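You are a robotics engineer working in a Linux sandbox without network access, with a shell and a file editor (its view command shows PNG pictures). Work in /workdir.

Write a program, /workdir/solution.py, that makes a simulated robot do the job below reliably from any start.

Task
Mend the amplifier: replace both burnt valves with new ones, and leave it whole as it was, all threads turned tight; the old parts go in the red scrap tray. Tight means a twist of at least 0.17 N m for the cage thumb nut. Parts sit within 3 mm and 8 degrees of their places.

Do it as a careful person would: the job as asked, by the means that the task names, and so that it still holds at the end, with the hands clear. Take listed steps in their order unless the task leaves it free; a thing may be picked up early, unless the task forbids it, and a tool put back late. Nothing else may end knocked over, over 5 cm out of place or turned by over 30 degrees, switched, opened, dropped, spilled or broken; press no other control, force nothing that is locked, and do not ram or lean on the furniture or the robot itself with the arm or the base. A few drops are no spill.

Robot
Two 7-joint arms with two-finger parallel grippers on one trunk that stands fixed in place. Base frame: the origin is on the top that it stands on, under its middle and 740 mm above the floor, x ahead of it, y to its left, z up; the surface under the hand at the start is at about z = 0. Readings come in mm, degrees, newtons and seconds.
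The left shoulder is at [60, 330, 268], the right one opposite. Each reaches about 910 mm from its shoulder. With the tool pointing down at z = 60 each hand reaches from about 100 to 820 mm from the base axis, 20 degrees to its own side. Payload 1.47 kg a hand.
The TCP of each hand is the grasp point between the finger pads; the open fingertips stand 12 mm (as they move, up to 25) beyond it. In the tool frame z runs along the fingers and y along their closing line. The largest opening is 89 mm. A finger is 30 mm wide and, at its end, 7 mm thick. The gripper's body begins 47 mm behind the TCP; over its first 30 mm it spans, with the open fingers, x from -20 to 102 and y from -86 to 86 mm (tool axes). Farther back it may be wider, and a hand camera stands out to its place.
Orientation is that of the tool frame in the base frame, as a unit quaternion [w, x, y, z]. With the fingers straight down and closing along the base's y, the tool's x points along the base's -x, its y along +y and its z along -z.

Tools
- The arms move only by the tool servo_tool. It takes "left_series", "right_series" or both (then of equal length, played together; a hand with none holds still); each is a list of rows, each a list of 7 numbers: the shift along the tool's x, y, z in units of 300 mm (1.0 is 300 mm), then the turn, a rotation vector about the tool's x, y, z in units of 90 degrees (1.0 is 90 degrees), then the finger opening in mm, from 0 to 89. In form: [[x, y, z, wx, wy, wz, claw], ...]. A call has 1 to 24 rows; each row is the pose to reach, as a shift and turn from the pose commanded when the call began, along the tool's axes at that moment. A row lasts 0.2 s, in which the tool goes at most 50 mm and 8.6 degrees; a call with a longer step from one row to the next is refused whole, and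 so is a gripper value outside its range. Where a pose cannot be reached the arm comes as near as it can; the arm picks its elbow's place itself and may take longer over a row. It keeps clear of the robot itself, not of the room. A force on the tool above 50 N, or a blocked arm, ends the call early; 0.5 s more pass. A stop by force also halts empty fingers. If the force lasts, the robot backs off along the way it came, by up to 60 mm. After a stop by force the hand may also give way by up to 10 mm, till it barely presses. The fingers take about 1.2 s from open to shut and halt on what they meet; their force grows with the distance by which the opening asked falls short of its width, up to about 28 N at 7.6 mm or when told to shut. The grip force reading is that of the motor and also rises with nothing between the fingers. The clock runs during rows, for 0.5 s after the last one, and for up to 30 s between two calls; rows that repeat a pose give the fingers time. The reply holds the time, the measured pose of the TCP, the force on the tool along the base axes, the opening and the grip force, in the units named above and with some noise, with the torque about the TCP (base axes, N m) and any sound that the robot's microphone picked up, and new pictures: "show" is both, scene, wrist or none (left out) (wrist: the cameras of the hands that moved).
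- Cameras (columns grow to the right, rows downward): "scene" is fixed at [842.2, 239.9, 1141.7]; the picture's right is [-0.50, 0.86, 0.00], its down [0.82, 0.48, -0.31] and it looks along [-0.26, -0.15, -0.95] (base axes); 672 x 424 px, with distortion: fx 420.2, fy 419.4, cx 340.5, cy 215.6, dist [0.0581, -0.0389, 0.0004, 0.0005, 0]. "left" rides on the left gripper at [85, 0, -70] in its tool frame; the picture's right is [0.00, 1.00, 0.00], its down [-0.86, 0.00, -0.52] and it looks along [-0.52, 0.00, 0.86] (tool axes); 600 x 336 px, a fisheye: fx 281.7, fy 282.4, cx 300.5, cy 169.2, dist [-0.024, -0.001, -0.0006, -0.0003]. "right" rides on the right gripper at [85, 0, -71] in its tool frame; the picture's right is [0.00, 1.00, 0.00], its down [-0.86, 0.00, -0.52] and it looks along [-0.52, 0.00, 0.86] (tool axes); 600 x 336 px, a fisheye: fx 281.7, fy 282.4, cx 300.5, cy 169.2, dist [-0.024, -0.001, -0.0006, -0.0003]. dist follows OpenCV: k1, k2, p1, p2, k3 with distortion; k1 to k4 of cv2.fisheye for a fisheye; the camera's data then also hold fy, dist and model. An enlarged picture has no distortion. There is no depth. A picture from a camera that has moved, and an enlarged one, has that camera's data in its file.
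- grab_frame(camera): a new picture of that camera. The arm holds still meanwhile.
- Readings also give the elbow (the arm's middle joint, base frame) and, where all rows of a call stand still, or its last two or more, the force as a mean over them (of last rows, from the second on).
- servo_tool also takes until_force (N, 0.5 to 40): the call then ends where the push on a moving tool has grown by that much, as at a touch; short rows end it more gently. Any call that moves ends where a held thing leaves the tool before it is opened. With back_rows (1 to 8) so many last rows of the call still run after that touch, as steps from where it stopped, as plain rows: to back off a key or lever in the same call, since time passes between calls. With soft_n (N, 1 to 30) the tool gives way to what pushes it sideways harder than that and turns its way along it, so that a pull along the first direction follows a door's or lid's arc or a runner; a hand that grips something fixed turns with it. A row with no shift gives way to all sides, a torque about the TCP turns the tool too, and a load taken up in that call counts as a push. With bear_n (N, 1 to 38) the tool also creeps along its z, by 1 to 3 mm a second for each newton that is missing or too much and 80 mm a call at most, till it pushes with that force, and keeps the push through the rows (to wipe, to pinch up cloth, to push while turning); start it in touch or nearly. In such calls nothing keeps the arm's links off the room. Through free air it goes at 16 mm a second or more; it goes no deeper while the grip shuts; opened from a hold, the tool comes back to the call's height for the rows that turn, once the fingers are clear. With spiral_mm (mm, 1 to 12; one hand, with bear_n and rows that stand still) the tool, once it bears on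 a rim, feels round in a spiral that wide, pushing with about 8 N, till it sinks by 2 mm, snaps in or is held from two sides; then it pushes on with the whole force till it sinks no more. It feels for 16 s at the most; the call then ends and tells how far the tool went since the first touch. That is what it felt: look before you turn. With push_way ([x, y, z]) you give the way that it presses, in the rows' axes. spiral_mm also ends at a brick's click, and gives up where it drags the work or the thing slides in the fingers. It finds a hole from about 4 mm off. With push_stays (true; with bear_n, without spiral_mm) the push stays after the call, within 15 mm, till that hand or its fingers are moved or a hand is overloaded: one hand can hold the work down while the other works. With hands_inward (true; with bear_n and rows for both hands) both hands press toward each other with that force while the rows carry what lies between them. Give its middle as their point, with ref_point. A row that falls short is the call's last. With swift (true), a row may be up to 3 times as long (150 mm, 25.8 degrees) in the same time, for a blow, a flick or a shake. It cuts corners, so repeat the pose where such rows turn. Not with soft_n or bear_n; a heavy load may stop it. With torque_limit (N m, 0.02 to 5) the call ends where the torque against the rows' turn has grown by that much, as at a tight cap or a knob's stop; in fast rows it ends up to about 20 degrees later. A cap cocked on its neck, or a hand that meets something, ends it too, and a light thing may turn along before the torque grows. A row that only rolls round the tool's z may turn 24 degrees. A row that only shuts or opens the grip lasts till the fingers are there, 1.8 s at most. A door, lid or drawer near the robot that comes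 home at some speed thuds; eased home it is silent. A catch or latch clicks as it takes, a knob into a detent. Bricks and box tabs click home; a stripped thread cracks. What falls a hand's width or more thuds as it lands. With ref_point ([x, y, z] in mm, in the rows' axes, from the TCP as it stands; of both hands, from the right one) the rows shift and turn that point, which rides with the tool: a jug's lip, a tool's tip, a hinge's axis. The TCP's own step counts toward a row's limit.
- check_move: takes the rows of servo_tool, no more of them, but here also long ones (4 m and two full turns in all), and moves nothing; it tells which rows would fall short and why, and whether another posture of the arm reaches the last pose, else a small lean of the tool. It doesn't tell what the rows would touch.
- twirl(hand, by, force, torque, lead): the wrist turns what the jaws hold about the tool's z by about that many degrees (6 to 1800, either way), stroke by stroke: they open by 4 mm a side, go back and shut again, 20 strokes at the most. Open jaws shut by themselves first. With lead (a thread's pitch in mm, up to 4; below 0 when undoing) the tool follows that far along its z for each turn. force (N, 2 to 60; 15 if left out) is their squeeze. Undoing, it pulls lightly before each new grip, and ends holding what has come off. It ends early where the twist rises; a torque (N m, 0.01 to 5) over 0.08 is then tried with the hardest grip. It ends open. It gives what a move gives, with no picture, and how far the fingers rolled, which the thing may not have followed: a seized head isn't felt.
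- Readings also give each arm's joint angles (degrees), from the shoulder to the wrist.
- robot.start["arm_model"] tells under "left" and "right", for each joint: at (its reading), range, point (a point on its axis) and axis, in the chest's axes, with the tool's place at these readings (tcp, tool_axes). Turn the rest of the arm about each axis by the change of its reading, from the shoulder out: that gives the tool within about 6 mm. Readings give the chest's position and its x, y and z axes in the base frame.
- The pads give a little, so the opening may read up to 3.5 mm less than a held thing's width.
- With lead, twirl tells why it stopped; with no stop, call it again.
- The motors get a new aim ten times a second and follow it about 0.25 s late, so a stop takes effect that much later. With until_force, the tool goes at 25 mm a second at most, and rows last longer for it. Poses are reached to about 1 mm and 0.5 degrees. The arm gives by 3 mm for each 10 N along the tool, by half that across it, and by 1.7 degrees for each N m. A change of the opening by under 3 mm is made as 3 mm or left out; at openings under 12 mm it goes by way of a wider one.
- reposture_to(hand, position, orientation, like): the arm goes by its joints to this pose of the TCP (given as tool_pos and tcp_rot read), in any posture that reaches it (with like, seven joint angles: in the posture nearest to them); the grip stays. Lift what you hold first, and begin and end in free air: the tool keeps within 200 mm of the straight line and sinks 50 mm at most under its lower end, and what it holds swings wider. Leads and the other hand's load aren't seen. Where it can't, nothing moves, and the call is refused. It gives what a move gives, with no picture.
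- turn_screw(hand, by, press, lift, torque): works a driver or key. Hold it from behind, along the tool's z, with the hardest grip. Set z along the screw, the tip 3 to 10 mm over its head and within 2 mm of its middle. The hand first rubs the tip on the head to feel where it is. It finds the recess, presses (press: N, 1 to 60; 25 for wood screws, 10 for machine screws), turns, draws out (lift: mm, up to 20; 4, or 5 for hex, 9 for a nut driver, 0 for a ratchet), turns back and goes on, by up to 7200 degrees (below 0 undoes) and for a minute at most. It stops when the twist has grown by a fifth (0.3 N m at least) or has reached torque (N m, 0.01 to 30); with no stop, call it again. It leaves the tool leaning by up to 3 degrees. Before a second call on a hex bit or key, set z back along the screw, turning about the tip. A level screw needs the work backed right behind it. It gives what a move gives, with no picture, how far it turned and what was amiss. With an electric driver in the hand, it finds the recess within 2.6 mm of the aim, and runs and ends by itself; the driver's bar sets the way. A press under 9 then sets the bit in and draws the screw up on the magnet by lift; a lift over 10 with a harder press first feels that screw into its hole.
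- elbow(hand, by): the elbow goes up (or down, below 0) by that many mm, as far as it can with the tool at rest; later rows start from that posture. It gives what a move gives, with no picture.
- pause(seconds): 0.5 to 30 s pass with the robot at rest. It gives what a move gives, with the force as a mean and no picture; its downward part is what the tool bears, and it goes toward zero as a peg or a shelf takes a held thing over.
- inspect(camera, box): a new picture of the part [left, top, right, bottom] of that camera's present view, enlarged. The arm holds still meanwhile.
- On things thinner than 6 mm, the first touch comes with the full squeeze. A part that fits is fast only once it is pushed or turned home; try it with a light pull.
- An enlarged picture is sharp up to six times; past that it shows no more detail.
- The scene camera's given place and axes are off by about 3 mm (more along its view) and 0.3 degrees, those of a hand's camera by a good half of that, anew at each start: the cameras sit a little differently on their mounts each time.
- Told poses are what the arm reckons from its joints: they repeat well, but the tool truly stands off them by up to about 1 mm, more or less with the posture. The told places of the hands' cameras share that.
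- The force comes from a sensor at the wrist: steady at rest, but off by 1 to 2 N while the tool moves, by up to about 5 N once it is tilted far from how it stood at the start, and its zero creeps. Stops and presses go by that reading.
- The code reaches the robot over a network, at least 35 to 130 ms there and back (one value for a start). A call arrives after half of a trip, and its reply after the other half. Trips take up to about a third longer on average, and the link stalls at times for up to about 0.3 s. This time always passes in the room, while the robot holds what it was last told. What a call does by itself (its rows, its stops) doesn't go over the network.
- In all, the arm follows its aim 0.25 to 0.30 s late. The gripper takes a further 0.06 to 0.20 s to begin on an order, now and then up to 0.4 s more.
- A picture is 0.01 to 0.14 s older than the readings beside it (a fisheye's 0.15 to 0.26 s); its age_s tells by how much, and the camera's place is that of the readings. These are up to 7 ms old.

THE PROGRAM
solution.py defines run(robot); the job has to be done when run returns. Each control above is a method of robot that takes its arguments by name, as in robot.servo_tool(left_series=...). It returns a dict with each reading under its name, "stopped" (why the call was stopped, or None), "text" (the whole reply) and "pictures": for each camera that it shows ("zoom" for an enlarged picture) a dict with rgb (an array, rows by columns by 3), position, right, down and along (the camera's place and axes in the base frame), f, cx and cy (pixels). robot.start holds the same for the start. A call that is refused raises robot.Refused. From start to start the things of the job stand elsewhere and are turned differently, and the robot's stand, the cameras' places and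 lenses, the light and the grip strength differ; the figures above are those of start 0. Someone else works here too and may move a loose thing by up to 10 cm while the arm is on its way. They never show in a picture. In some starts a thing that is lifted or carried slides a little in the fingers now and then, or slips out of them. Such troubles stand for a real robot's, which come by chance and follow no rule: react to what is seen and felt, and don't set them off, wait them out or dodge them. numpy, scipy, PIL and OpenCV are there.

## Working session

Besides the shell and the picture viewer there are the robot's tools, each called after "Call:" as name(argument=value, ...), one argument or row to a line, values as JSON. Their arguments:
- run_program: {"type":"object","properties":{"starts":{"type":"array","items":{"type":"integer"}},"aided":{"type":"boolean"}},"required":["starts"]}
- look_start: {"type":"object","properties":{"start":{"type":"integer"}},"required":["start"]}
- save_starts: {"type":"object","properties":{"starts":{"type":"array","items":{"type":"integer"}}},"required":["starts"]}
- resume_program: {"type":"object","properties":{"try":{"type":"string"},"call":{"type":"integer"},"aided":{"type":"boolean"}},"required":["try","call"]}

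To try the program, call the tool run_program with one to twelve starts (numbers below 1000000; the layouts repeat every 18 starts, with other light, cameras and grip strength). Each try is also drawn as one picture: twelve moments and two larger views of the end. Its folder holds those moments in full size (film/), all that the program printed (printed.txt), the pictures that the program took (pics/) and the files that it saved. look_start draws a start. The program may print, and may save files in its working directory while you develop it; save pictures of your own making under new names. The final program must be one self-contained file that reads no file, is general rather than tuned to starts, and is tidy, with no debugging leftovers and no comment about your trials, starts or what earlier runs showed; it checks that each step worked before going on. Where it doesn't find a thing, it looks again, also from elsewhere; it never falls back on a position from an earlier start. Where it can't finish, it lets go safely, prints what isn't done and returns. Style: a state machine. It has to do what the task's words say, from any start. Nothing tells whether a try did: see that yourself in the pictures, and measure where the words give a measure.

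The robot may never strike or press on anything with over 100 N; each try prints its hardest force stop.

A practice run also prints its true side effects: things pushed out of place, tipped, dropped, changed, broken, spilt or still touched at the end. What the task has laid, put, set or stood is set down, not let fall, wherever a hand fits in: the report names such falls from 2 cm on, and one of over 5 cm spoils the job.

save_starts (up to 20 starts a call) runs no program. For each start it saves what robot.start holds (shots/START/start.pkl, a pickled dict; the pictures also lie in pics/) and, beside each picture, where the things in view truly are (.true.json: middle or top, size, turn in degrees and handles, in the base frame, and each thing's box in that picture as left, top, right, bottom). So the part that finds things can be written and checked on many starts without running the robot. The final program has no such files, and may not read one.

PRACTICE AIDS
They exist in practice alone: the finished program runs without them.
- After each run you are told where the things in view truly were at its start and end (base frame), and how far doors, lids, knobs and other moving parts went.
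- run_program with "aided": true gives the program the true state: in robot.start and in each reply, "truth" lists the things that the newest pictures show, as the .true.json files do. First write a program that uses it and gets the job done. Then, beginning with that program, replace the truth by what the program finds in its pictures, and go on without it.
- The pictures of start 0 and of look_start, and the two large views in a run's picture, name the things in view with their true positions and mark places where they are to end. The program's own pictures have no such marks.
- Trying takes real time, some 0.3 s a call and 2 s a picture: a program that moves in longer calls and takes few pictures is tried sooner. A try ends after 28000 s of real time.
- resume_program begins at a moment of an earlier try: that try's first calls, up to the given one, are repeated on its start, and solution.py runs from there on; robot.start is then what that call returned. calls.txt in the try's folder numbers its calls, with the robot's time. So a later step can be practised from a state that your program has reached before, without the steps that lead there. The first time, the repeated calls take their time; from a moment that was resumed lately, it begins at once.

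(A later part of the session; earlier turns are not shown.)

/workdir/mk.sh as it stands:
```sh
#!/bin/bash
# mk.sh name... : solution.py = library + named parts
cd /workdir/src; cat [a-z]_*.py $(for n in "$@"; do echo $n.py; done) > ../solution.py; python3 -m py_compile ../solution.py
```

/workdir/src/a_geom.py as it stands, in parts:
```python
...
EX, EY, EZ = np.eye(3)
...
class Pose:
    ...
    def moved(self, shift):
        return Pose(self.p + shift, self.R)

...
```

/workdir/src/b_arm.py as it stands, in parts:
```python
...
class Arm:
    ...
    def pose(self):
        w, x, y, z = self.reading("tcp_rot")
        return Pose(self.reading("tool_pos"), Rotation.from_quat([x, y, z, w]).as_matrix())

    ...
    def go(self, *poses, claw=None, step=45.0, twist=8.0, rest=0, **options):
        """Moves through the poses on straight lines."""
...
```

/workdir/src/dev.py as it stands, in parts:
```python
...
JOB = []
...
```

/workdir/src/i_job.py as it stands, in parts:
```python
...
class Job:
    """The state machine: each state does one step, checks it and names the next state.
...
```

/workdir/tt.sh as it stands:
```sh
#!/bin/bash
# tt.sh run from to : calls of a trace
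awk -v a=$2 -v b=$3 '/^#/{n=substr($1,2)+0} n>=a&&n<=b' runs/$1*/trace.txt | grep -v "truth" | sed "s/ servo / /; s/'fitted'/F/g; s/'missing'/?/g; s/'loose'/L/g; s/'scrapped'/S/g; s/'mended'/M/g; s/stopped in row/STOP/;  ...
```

```bash
cd /workdir; cat > t46.py <<'E'
import re,glob,sys
for f in sorted(glob.glob(f'runs/{sys.argv[1]}*/trace.txt')):
    seq=[];on=False
    for l in open(f):
        if l.startswith('== '):
            if on and seq: print(f[9:18],' '.join(seq))
            on='screw_down' in l; seq=[]; n=0
        m=re.match(r'#\d+ .*l\[(\d+)\] \[.*?,.*?,(.*?)\] F\[(.*?)\] T\[.*?,.*?,(.*?)\] op (\S+)/.* j\[.*,(.*?)\] torque_limit=(\S+)( stopped in row (\d+))?',l)
        if on and m:
            if m[7]=='0.13' and not m[8]: seq.append('.')
            else: seq.append(f"[z{m[2]} j{m[6]} lim{float(m[7]):.2f} {'stop'+m[9] if m[8] else 'free'} T{m[4]}]")
E
python3 t46.py 032; grep -c spiral runs/032*/trace.txt | tr '\n' ' '
```

```text
start120/ . . . . . . [z171.3 j19 lim0.13 stop9 T-0.1] [z171.3 j17 lim0.15 stop2 T-0.27]
start120/ . . . . . . [z173.6 j27 lim0.13 stop8 T-0.21] [z173.6 j26 lim0.12 stop2 T-0.28]
start121/ . . . . . . [z170.8 j30 lim0.13 stop8 T-0.02] [z170.8 j11 lim0.23 stop5 T-0.09] [z170.8 j10 lim0.16 stop2 T-0.22]
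start121/ . . . . . [z167.4 j-7 lim0.13 stop10 T0.03] [z167.6 j-65 lim0.28 stop13 T-0.09] [z167.6 j-66 lim0.16 stop2 T-0.08] [z167.6 j-67 lim0.17 stop2 T-0.08]
start121/ . . . . . . [z170.1 j31 lim0.13 stop8 T-0.01] [z170.1 j9 lim0.24 stop6 T-0.25]
start122/ . . . . . . [z170.1 j28 lim0.13 stop8 T-0.19] [z170.0 j26 lim0.12 stop2 T-0.3]
start122/ . . . . . . [z169.7 j31 lim0.13 stop7 T-0.15] [z169.6 j29 lim0.12 stop2 T-0.08] [z169.6 j12 lim0.17 stop5 T-0.04] [z169.6 j8 lim0.21 stop3 T-0.23]
start123/ . . . . . . [z170.0 j26 lim0.13 stop8 T0.01] [z170.0 j23 lim0.26 stop2 T-0.32]
start123/ . . . . . . [z170.0 j27 lim0.13 stop8 T-0.31]
start124/ . . . . . . [z170.3 j24 lim0.13 stop8 T-0.34]
start124/ . . . . . . [z170.1 j7 lim0.13 stop9 T-0.07] [z170.1 j6 lim0.18 stop2 T-0.24]
start125/ . . . . . . [z170.4 j29 lim0.13 stop8 T-0.04] [z170.4 j11 lim0.21 stop5 T-0.21] [z170.3 j10 lim0.12 stop2 T-0.22]
start125/ . . . . . . [z169.1 j27 lim0.13 stop8 T-0.37]
start126/ . . . . . . [z170.6 j28 lim0.13 stop8 T0.0] [z170.5 j8 lim0.25 stop5 T-0.24]
start126/ . . . . . . [z170.1 j27 lim0.13 stop8 T-0.12] [z170.1 j26 lim0.13 stop2 T-0.27]
start127/ . . . . . . [z170.8 j29 lim0.13 stop8 T-0.22]
start127/ . . . . . . [z169.6 j31 lim0.13 stop7 T-0.19] [z169.6 j30 lim0.12 stop2 T-0.2] [z169.6 j29 lim0.12 stop2 T-0.22]
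start130/ . . . . . . [z170.7 j34 lim0.13 stop7 T-0.07] [z170.7 j32 lim0.18 stop2 T-0.22]
start130/ . . . . . . [z170.3 j27 lim0.13 stop8 T-0.35]
start131/ . . . . . . [z170.3 j30 lim0.13 stop8 T-0.06] [z170.3 j28 lim0.19 stop2 T-0.29]
start131/ . . . . . . [z170.6 j20 lim0.13 stop8 T0.01] [z170.5 j-1 lim0.26 stop5 T-0.15] [z170.5 j-1 lim0.12 stop2 T-0.27]
start132/ . . . . . [z168.7 j-27 lim0.13 stop11 T-0.02] [z168.6 j-95 lim0.23 free T-0.01] [z168.4 j-138 lim0.24 stop11 T-0.03] [z168.4 j-166 lim0.22 free T0.02] [z169.7 j-82 lim0.13 stop13 T-0.03] [z169.8 j-101 lim0.22 stop5 T-0.24]
start132/ . . . [z168.5 j-52 lim0.13 stop12 T-0.03] [z168.5 j-118 lim0.22 free T-0.01] [z168.2 j-164 lim0.24 free T0.06]
start132/ . . . . [z170.1 j51 lim0.13 stop7 T0.0] [z170.0 j32 lim0.25 stop5 T-0.26]
start135/ . . . . . . [z170.3 j28 lim0.13 stop8 T-0.35]
start135/ . . . . . . [z169.7 j30 lim0.13 stop8 T-0.02] [z169.6 j8 lim0.23 stop6 T-0.23]
runs/032_start120/trace.txt:0 runs/032_start121/trace.txt:2 runs/032_start122/trace.txt:2 runs/032_start123/trace.txt:2 runs/032_start124/trace.txt:1 runs/032_start125/trace.txt:1 runs/032_start126/trace.txt:1 runs/032_start127/trace.txt:0 runs/032_start130/trace.txt:1 runs/032_start131/trace.txt:1 runs/032_start132/trace.txt:2 runs/032_start135/trace.txt:1 
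```

```bash
cd /workdir; grep -h -B1 spiral runs/032*/trace.txt | grep -v "^--" | sed 's/servo //; s/ j\[[^]]*\]//; s/the commanded pose.*//; s/ T\[[^]]*\]//' | cut -c1-260 | grep spiral; ./tt.sh 032_start126 205 232 250 | grep -v furnish| cut -c1-200;  grep -A1 "== recover" runs/032_start126/trace.txt | tail -1
```

```text
#192 t=410.9 (12r) l[2] [557.8,39.5,121.7] F[0.5,-0.3,0.9] op 28.8/27.6 bear_n=10 spiral_mm=4 the left tool went since the first touch: [-3.4, -2.1, -6.5] stopped in row 2 (left hand): it sank and bears again, or is held from two sides; 
#330 t=666.8 (61r) l[2] [558.1,-0.9,175.7] F[1.9,6.6,4.2] op 23.2/28.0 bear_n=6 spiral_mm=3 the left tool went since the first touch: [-0.3, 0.0, -0.4]
#302 t=565.7 (24r) l[2] [629.5,90.4,175.9] F[0.6,0.4,0.1] op 23.1/27.7 bear_n=6 spiral_mm=3 the left tool went since the first touch: [-0.4, 0.1, -3.5] stopped in row 2 (left hand): it sank and bears again, or is held from two sides; 
#342 t=660.7 (15r) l[2] [592.6,-39.9,175.5] F[-0.4,-0.2,0.2] op 24.8/28.1 bear_n=6 spiral_mm=3 the left tool went since the first touch: [-1.3, 0.2, -4.4] stopped in row 2 (left hand): it sank and bears again, or is held from two sides; 
#261 t=497.1 (21r) l[2] [652.9,160.2,175.8] F[0.6,-0.9,0.8] op 23.2/27.5 bear_n=6 spiral_mm=3 the left tool went since the first touch: [-0.4, 0.0, -3.6] stopped in row 2 (left hand): it sank and bears again, or is held from two sides; 
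#303 t=594.2 (41r) l[2] [640.5,25.0,175.8] F[-0.5,0.0,0.5] op 23.2/27.8 bear_n=6 spiral_mm=3 the left tool went since the first touch: [-0.3, 0.2, -0.3] stopped in row 2 (left hand): it sank and bears again, or is held from two sides; 
#369 t=680.9 (16r) l[2] [617.6,0.0,175.6] F[0.4,0.0,0.1] op 23.2/28.2 bear_n=6 spiral_mm=3 the left tool went since the first touch: [-1.0, 0.4, 0.1] stopped in row 2 (left hand): it sank and bears again, or is held from two sides; 
#293 t=594.9 (56r) l[2] [652.9,194.7,120.1] F[1.6,2.7,4.6] op 28.8/28.2 bear_n=10 spiral_mm=4 the left tool went since the first touch: [1.5, 2.7, -7.3]
#204 t=443.8 (45r) l[2] [527.6,144.6,121.3] F[1.7,3.2,7.4] op 28.0/28.8 bear_n=10 spiral_mm=4 the left tool went since the first touch: [2.8, 2.4, -5.4]
#297 t=595.5 (21r) l[2] [488.2,-28.1,175.8] F[0.4,-0.4,0.6] op 23.0/28.3 bear_n=6 spiral_mm=3 the left tool went since the first touch: [-1.0, 0.4, -3.9] stopped in row 2 (left hand): it sank and bears again, or is held from two sides; 
#293 t=562.4 (21r) l[2] [535.5,5.7,176.1] F[1.0,-0.5,0.4] op 24.9/28.0 bear_n=6 spiral_mm=3 the left tool went since the first touch: [-0.7, 0.8, -3.7] stopped in row 2 (left hand): it sank and bears again, or is held from two sides; 
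#266 t=525.2 (63r) l[2] [569.4,132.5,175.7] F[5.4,-5.5,0.9] op 23.0/27.5 bear_n=6 spiral_mm=3 the left tool went since the first touch: [-0.2, 0.3, -0.4]
#312 t=649.5 (54r) l[2] [588.8,-3.0,175.7] F[11.8,2.9,2.0] op 23.0/28.2 bear_n=6 spiral_mm=3 the left tool went since the first touch: [-0.2, -0.1, -0.3]
#281 t=559.2 (14r) l[2] [497.0,60.3,175.5] F[0.2,0.4,0.4] op 24.9/28.0 bear_n=6 spiral_mm=3 the left tool went since the first touch: [-0.2, 0.5, -3.5] stopped in row 2 (left hand): it sank and bears again, or is held from two sides; 
#205 t=444.6 (3r) l[1] [526.1,144.1,121.4] F[2.0,5.3,7.4] T[0.39,-0.15,-0.15] op 28.0/27.5 j[39,14,-17,73]
#206 t=445.6 (3r) l[2] [526.3,144.0,121.4] F[-1.7,5.6,15.2] T[0.48,0.05,-0.12] op 28.0/28.2 j[38,14,-17,73]
#207 t=446.7 (3r) l[2] [526.1,144.2,121.4] F[-3.7,5.2,20.0] T[0.5,0.18,-0.11] op 28.0/27.8 j[38,14,-17,73]
#208 t=447.7 (3r) l[2] [526.0,144.5,121.3] F[-4.5,5.5,24.4] T[0.42,0.25,-0.12] op 28.0/28.4 j[38,14,-17,72]
#209 t=449.0 (4r) l[3] [525.8,144.0,121.4] F[1.9,3.2,6.8] T[0.27,-0.17,-0.11] op 28.0/27.9 j[38,14,-17,73]
#210 t=450.6 (4r) l[1] [525.7,143.9,121.5] F[-0.2,0.4,0.0] T[-0.05,-0.03,0.01] op 40.0/0.1 j[38,14,-17,73]
#211 t=454.2 (9r) l[8] [522.5,140.4,191.0] F[-0.3,0.0,0.0] T[0.0,-0.04,0.0] op 40.0/0.0 j[39,8,-17,74] until_force=6
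== press_valve (call 211) real 919s [L, L, L, S, S, 'started', L]
#212 t=457.1 (4r) l[11] [521.5,141.9,193.2] F[-0.2,0.4,0.0] T[-0.05,-0.04,0.0] op 44.0/0.1 j[34,8,-13,19]
#213 t=458.1 (2r) l[2] [524.4,142.4,197.4] F[-0.2,0.2,0.0] T[-0.02,-0.03,0.0] op 44.0/0.1 j[34,8,-13,19]
#214 t=458.1 (1r) inspe left
     fit sight valve_outline sup 0.59 seen 1.00 moved [-2.8, -1.0, 3.6] 1.8deg -> [521.2,142.2,92.6] yaw -1.8 z[-0.029,-0.01,1.0]
#215 t=459.9 (3r) l[1] [524.0,143.3,197.4] F[-0.3,0.1,0.1] T[-0.01,-0.06,0.0] op 2.0/0.1 j[34,8,-13,19]
#216 t=460.9 (2r) l[2] [524.2,143.4,170.4] F[-0.1,0.1,0.1] T[-0.02,-0.02,0.01] op 2.0/0.1 j[34,10,-13,18]
#217 t=462.9 (3r) l[9] [524.3,143.0,159.1] F[-0.4,0.1,0.9] T[-0.02,-0.04,0.0] op 2.0/0.1 j[34,10,-12,18] until_force=3 STOP 7 : FORCE
#218 t=463.9 (3r) l[2] [524.1,142.7,158.6] F[-1.0,0.0,4.6] T[-0.07,-0.02,0.0] op 1.6/0.1 j[34,10,-12,18]
#219 t=464.9 (3r) l[2] [524.9,142.6,157.8] F[-1.3,-0.2,8.4] T[-0.07,0.06,0.02] op 1.6/0.2 j[34,11,-12,18]
#220 t=466.0 (2r) l[2] [524.5,142.2,156.4] F[-1.7,-0.4,12.2] T[-0.07,0.1,0.02] op 1.6/0.0 j[34,11,-12,18]
#221 t=467.6 (4r) l[2] [525.3,142.8,155.7] F[-2.0,-0.2,16.5] T[-0.09,0.16,0.0] op 0.0/21.5 j[34,11,-12,18]
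#222 t=468.6 (3r) l[2] [525.4,142.3,155.7] F[-1.1,0.1,20.6] T[-0.05,0.16,-0.01] op 0.0/21.7 j[34,11,-12,18]
#223 t=469.6 (3r) l[2] [525.5,142.2,155.6] F[-0.4,-0.4,24.6] T[-0.08,0.22,-0.01] op 0.0/22.0 j[34,11,-12,18]
#224 t=470.7 (2r) l[2] [525.5,142.8,155.6] F[-0.7,-0.7,30.2] T[-0.11,0.27,-0.01] op 0.0/22.3 j[34,11,-12,18]
#225 t=471.7 (3r) l[2] [525.7,142.5,155.4] F[0.8,-0.5,33.9] T[-0.13,0.23,0.01] op 0.0/21.8 j[34,11,-12,18]
#226 t=472.7 (3r) l[2] [525.7,142.4,155.4] F[0.4,-0.1,38.3] T[-0.09,0.29,0.0] op 0.0/21.5 j[34,11,-12,18]
#227 t=473.7 (3r) l[2] [525.8,142.1,155.3] F[-0.1,-0.1,44.0] T[-0.09,0.36,0.01] op 0.0/22.2 j[34,11,-12,18]
#228 t=475.7 (6r) l[7] [524.0,142.8,155.9] F[-0.3,0.4,1.4] T[0.04,-0.03,0.01] op 1.6/0.0 j[33,11,-12,18] STOP 7 : the held thing left the tool; the commanded pose is now the measured one
#229 t=477.0 (2r) l[3] [524.0,143.3,168.6] F[-0.5,0.4,-0.1] T[-0.05,-0.08,-0.01] op 2.0/0.0 j[33,10,-12,19]
#230 t=478.4 (3r) l[1] [524.0,143.2,168.5] F[-0.4,0.2,-0.1] T[-0.03,-0.06,-0.01] op 44.4/0.1 j[33,10,-12,19]
#231 t=479.2 (2r) l[1] [523.6,143.8,197.4] F[-0.2,0.1,-0.3] T[-0.01,-0.03,0.01] op 44.4/0.1 j[33,8,-12,19]
!! SETBACK press_valve
== recover (call 231) real 978s [L, L, L, S, S, ?, L]
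#232 t=480.4 (2r) l[2] [523.5,143.8,198.3] F[-0.1,0.2,0.1] T[-0.02,-0.02,0.0] op 52.4/0.0 j[33,8,-12,19]
     truth [('valve cag',[433,414,46],180,0),('new valve',[510,-165,16],-17,92),('new valve',[519,143,88],89,9),('cage thum',[673,173,6],144,0),('cage thum',[674,305,6],137,0),('burnt val',[609,466,18],161,92),('burnt val',[666,494,19],145,92),('valve blo',[622,-130,12],95,0)]
```

```bash
cd /workdir; for a in "126 193 204" "121 183 193" "125 283 293"; do set -- $a; ./tt.sh 032_start$1 $2 $3 250 | grep -v "inspe" | sed 's/ T\[[^]]*\]//' | cut -c1-170; grep -A1 "== plug" runs/032_start$1/trace.txt | grep truth | grep -o "('new valve[^)]*)" | tr '\n' ' '; echo; done
```

```text
#193 t=412.0 (2r) r[3] [509.0,-195.1,316.4] F[0.5,0.3,-0.3] op 54.4/0.1 j[17,3,-20,83]
#194 t=414.8 (6r) r[11] [420.6,-380.2,359.9] F[0.7,0.0,0.4] op 88.8/0.1 j[20,-24,-22,1]
#195 t=416.2 (3r) repos r[0] [419.7,-380.1,360.0] F[0.4,-0.1,0.2] op 88.8/0.1 j[-8,-22,0,-8]
== plug (call 195) real 819s [L, L, L, S, S, 'held', L]
#196 t=419.9 (6r) l[15] [522.7,142.9,240.0] F[-0.5,0.3,0.0] op 28.4/27.3 j[36,5,-14,74]
     fit see_load valve_outline sup 0.72 seen 0.85 moved [-0.7, 0.7, 1.7] 1.0deg -> [521.6,143.2,209.7] yaw -1.9 z[0.015,0.016,1.0]
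#198 t=420.9 (1r) l[1] [523.2,141.4,239.0] F[-0.2,0.4,-0.1] op 28.4/28.3 j[36,6,-14,75]
#199 t=422.5 (4r) l[5] [523.5,142.3,183.5] F[-0.5,0.0,-0.3] op 28.4/27.7 j[36,8,-14,74]
     fit plug socket_outline sup 0.90 seen 1.00 moved [0.3, 0.5, 0.0] 0.2deg -> [524.3,143.7,54.0] yaw -1.9 z[-0.0,-0.0,1.0]
#201 t=423.9 (4r) l[3] [523.3,143.1,132.5] F[-0.3,0.1,-0.4] op 28.4/28.1 j[39,13,-18,72]
#202 t=424.7 (3r) l[1] [524.3,142.5,132.9] F[-0.3,0.1,-0.2] op 28.4/27.5 j[40,13,-18,73]
#203 t=426.5 (4r) l[10] [524.5,142.3,125.8] F[-1.1,0.4,0.4] op 28.4/27.7 j[39,14,-18,72] until_force=7 STOP 6 : FORCE
#204 t=443.8 (45r) l[2] [527.6,144.6,121.3] F[1.7,3.2,7.4] op 28.0/28.8 j[38,14,-16,68] bear_n=10 spiral_mm=4 the left tool went since the first touch: [2.8, 2.4, -5.4]
('new valve',[510,-165,16],-17,92) ('new valve',[500,-130,270],152,51) ('new valve',[510,-165,16],-17,92) ('new valve',[518,143,171],88,9) ('new valve',[500,-129,272],38,50) ('new valve',[525,143,84],88,1) 
#183 t=394.8 (5r) r[11] [419.8,-379.9,360.0] F[0.2,-0.2,0.4] op 88.8/0.0 j[11,-23,-15,-2]
== plug (call 183) real 808s [L, L, L, S, S, 'held', L]
#184 t=399.2 (10r) l[18] [560.1,42.1,240.5] F[0.1,-0.2,-0.2] op 28.8/27.9 j[46,21,-19,79]
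     fit see_load valve_outline sup 0.75 seen 0.88 moved [-1.2, -0.7, 0.8] 0.6deg -> [559.3,42.1,209.1] yaw -1.6 z[0.005,0.005,1.0]
#186 t=400.3 (2r) l[1] [560.9,42.1,239.4] F[0.3,-0.1,0.2] op 28.8/27.9 j[46,22,-20,79]
#187 t=402.0 (4r) l[5] [561.6,42.5,184.9] F[0.3,-0.1,0.3] op 28.8/28.0 j[46,24,-19,79]
     fit plug socket_outline sup 0.91 seen 1.00 moved [0.5, 0.0, -0.0] 0.1deg -> [559.2,41.6,54.0] yaw -1.9 z[-0.0,-0.0,1.0]
#189 t=403.4 (3r) l[3] [561.9,42.7,133.6] F[-0.2,-0.4,0.0] op 28.8/27.9 j[45,27,-18,78]
#190 t=404.2 (2r) l[1] [560.8,41.5,134.7] F[-0.1,-0.1,-0.1] op 28.8/27.7 j[46,27,-18,78]
#191 t=406.1 (5r) l[10] [561.1,41.3,128.4] F[-0.2,-0.5,1.1] op 28.8/27.8 j[45,27,-18,78] until_force=7 STOP 6 : FORCE
#192 t=410.9 (12r) l[2] [557.8,39.5,121.7] F[0.5,-0.3,0.9] op 28.8/27.6 j[46,28,-18,79] bear_n=10 spiral_mm=4 the left tool went since the first touch: [-3.4, -2.1, -6.5]
#193 t=411.9 (2r) l[2] [557.9,39.4,121.7] F[-1.5,0.7,5.9] op 28.8/27.6 j[46,28,-18,79]
('new valve',[665,-236,15],-3,92) ('new valve',[501,-129,271],-58,50) ('new valve',[500,-130,270],40,50) ('new valve',[560,42,85],88,2) 
#283 t=564.2 (2r) r[3] [508.7,-194.5,315.1] F[0.0,-0.6,-0.2] op 54.0/0.0 j[-6,2,4,84]
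#284 t=567.1 (6r) r[11] [419.4,-380.5,358.2] F[-0.2,-0.4,-0.1] op 88.8/0.0 j[-5,-22,-2,-7]
== plug (call 284) real 1173s [L, L, L, S, S, M, 'held']
#285 t=569.8 (6r) l[10] [650.6,192.2,242.2] F[0.1,1.0,0.4] op 28.8/27.9 j[32,29,-26,62]
#286 t=571.2 (3r) repos l[0] [651.8,192.2,241.7] F[0.0,0.8,0.8] op 28.8/28.3 j[13,27,0,69]
     fit see_load valve_outline sup 0.75 seen 0.88 moved [0.0, 0.9, -0.0] 0.5deg -> [651.6,192.9,209.3] yaw 1.4 z[0.006,0.008,1.0]
#288 t=572.3 (2r) l[1] [650.7,191.2,240.8] F[0.0,1.1,1.0] op 28.8/28.1 j[14,27,-1,70]
#289 t=574.0 (4r) l[5] [651.0,191.4,186.3] F[0.2,0.7,1.1] op 28.8/27.6 j[14,28,-1,70]
     fit plug socket_outline sup 0.97 seen 1.00 moved [0.2, 1.3, -0.0] 0.3deg -> [651.1,193.5,54.0] yaw 1.2 z[0.0,0.0,1.0]
#291 t=575.5 (3r) l[3] [651.6,192.5,135.2] F[-0.2,0.8,1.1] op 28.8/28.4 j[14,31,-1,70]
#292 t=577.5 (6r) l[10] [651.2,191.7,127.3] F[-0.5,0.7,1.0] op 28.8/28.0 j[14,32,-1,70] until_force=7 STOP 7 : FORCE
#293 t=594.9 (56r) l[2] [652.9,194.7,120.1] F[1.6,2.7,4.6] op 28.8/28.2 j[14,33,-1,69] bear_n=10 spiral_mm=4 the left tool went since the first touch: [1.5, 2.7, -7.3]
('new valve',[578,-137,15],-7,92) ('new valve',[500,-129,269],-128,50) ('new valve',[500,-130,269],26,50) ('new valve',[653,140,84],91,0) 
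```

```bash
cd /workdir; cat > src/e21.py <<'E'
def run(robot):
    job = Job(robot); JOB[:] = [job]; h = job.left; h.claw = 14.4
    base = h.aim; z0 = base.p[2]
    print('start', base.p, h.force, h.opening)
    h.go(base.moved(EZ * 4), step=2, rest=1); print('up', h.pose.p, h.force); f0 = h.force
    for dy in (2, 1, 0, -1, -2):
        row = []
        for dx in (-2, -1, 0, 1, 2):
            top = base.moved((dx, dy, 3))
            h.go(top, rest=1); p = h.pose.p
            st = h.go(top.moved(-EZ * 6.5), step=2.5, until_force=7)
            row.append(f"({p[0]-base.p[0]:+.1f},{p[1]-base.p[1]:+.1f}) {h.pose.p[2]-z0:+.1f}{'*' if st else ' '}")
            h.go(top, step=3)
        print(' | '.join(row))
    for dx, dy in ((0, 0), (2, 2), (-2, 2), (2, -2), (-2, -2)):
        top = base.moved((dx, dy, 3)); h.go(top, rest=1); out = []
        for dz in (-2, -4, -6):
            h.go(top.moved(EZ * (dz - 3)), step=2.5, rest=1)
            out.append(f"{(h.pose.p - base.p).round(1).tolist()} F{(h.force - f0).round(1).tolist()}")
            if h.pose.p[2] < z0 - 3: break
        print((dx, dy), *out); h.go(top, step=3)
E
./mk.sh dev e21; grep -n "^20[2-4] " runs/032_start126/calls.txt
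```

```text
202:202 424.7 s servo_tool
203:203 426.5 s servo_tool
204:204 443.8 s servo_tool
```

Call:
resume_program(
  try="032_start126",
  call=203,
  aided=true,
)

```text
start 126: the program crashed; ended at 427 s after 0 calls; force stops 0; side effects: head new1 is still touched; picture: runs/033_start126/film.png
truly, at the start (base frame, mm): amplifier chassis middle [532.0, 168.0, 77.0], turned 88.0 degrees; valve cage middle [525.0, 169.0, 96.0], turned 88.0 degrees; new valve middle [510.0, -165.0, 16.0], turned -17.0 degrees; new valve middle [666.0, -52.0, 15.0], turned 9.0 degrees; cage thumb nut middle [523.0, 101.0, 149.0], turned 88.0 degrees; cage thumb nut middle [527.0, 237.0, 149.0], turned 88.0 degrees; burnt valve middle [524.0, 143.0, 84.0], turned 88.0 degrees; burnt valve middle [526.0, 195.0, 84.0], turned 88.0 degrees; red scrap tray top [653.0, 496.0, 3.0], turned 113.0 degrees; amplifier leaflet middle [263.0, 140.0, 133.0], turned 81.0 degrees; green band t-shirt middle [461.0, -444.0, 46.0], its own corners (two of the hem, then the upper outer ends) [[363.0, -401.0, 2.0], [395.0, -420.0, 1.0], [365.0, -484.0, 30.0], [365.0, -469.0, 4.0]], the middle of its top edge [520.0, -465.0, 79.0], 13% lying open; valve block middle [622.0, -130.0, 12.0], turned 95.0 degrees; orange jack plug middle [364.0, 546.0, 16.0], turned 0.0 degrees; orange jack plug middle [398.0, 546.0, 16.0], turned 1.0 degrees; blue jack plug middle [324.0, 546.0, 16.0], turned 178.0 degrees
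truly, at the end (base frame, mm): amplifier chassis middle [532.0, 168.0, 77.0], turned 88.0 degrees; valve cage middle [433.0, 414.0, 46.0], turned 180.0 degrees; new valve middle [510.0, -165.0, 16.0], turned -17.0 degrees; new valve middle [524.0, 142.0, 95.0], turned 93.0 degrees; cage thumb nut middle [673.0, 173.0, 6.0], turned 144.0 degrees; cage thumb nut middle [674.0, 305.0, 6.0], turned 137.0 degrees; burnt valve middle [609.0, 466.0, 18.0], turned 161.0 degrees; burnt valve middle [666.0, 494.0, 19.0], turned 145.0 degrees; red scrap tray top [653.0, 496.0, 3.0], turned 113.0 degrees; amplifier leaflet middle [263.0, 140.0, 133.0], turned 81.0 degrees; valve block middle [622.0, -130.0, 12.0], turned 95.0 degrees; green band t-shirt middle [461.0, -444.0, 46.0], its own corners (two of the hem, then the upper outer ends) [[363.0, -401.0, 2.0], [395.0, -420.0, 1.0], [365.0, -484.0, 30.0], [365.0, -469.0, 4.0]], the middle of its top edge [520.0, -465.0, 79.0], 13% lying open; red scrap tray middle [653.0, 496.0, 15.0], turned 113.0 degrees; orange jack plug middle [398.0, 546.0, 16.0], turned 1.0 degrees
Traceback (most recent call last):
  File "solution.py", line 2621, in run
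    job = Job(robot); JOB[:] = [job]; h = job.left; h.claw = 14.4
  File "solution.py", line 1818, in __init__
    hand.camera = Camera(self.link, side, hands)
                  ~~~~~~^^^^^^^^^^^^^^^^^^^^^^^^
  File "solution.py", line 509, in __init__
    self.lens = self.view_of(link.latest["pictures"][name])
                             ~~~~~~~~~~~~~~~~~~~~~~~^^^^^^
KeyError: 'left'
```

```bash
cd /workdir && ls && ls src && cat mk.sh && wc -l src/[a-z]_*.py
```

```text
__pycache__
dbg.py
ed.py
lab.py
m1.py
m2.py
m3.py
m4.py
m5.py
m6.py
m7.py
m8.py
m_a.txt
m_b.txt
mk.sh
mock.py
mocks.sh
mont.py
old
p1.py
p2.py
p3.py
p4.py
pics
pk.py
runs
shots
solution.py
src
start0
sumtruth.py
t1.py
t10.py
t11.py
t12.py
t13.py
t14.py
t15.py
t16.py
t17.py
t18.py
t19.py
t2.py
t20.py
t21.py
t22.py
t23.py
t24.py
t25.py
t26.py
t27.py
t28.py
t29.py
t3.py
t30.py
t31.py
t32.py
t33.py
t34.py
t35.py
t36.py
t37.py
t38.py
t39.py
t4.py
t40.py
t41.py
t42.py
t43.py
t44.py
t45.py
t46.py
t5.py
t6.py
t7.py
t8.py
t9.py
ts.sh
tt.sh
v
a_geom.py
b_arm.py
base0.py
c_view.py
d_fit.py
dev.py
e1.py
e10.py
e11.py
e12.py
e13.py
e14.py
e15.py
e16.py
e17.py
e18.py
e19.py
e2.py
e20.py
e21.py
e3.py
e4.py
e5.py
e6.py
e7.py
e8.py
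e9.py
e_plan.py
f_things.py
g_room.py
h_hand.py
i_job.py
#!/bin/bash
# mk.sh name... : solution.py = library + named parts
cd /workdir/src; cat [a-z]_*.py $(for n in "$@"; do echo $n.py; done) > ../solution.py; python3 -m py_compile ../solution.py
   147 src/a_geom.py
   251 src/b_arm.py
   136 src/c_view.py
   200 src/d_fit.py
    79 src/e_plan.py
   257 src/f_things.py
   169 src/g_room.py
   556 src/h_hand.py
   733 src/i_job.py
  2528 total
```

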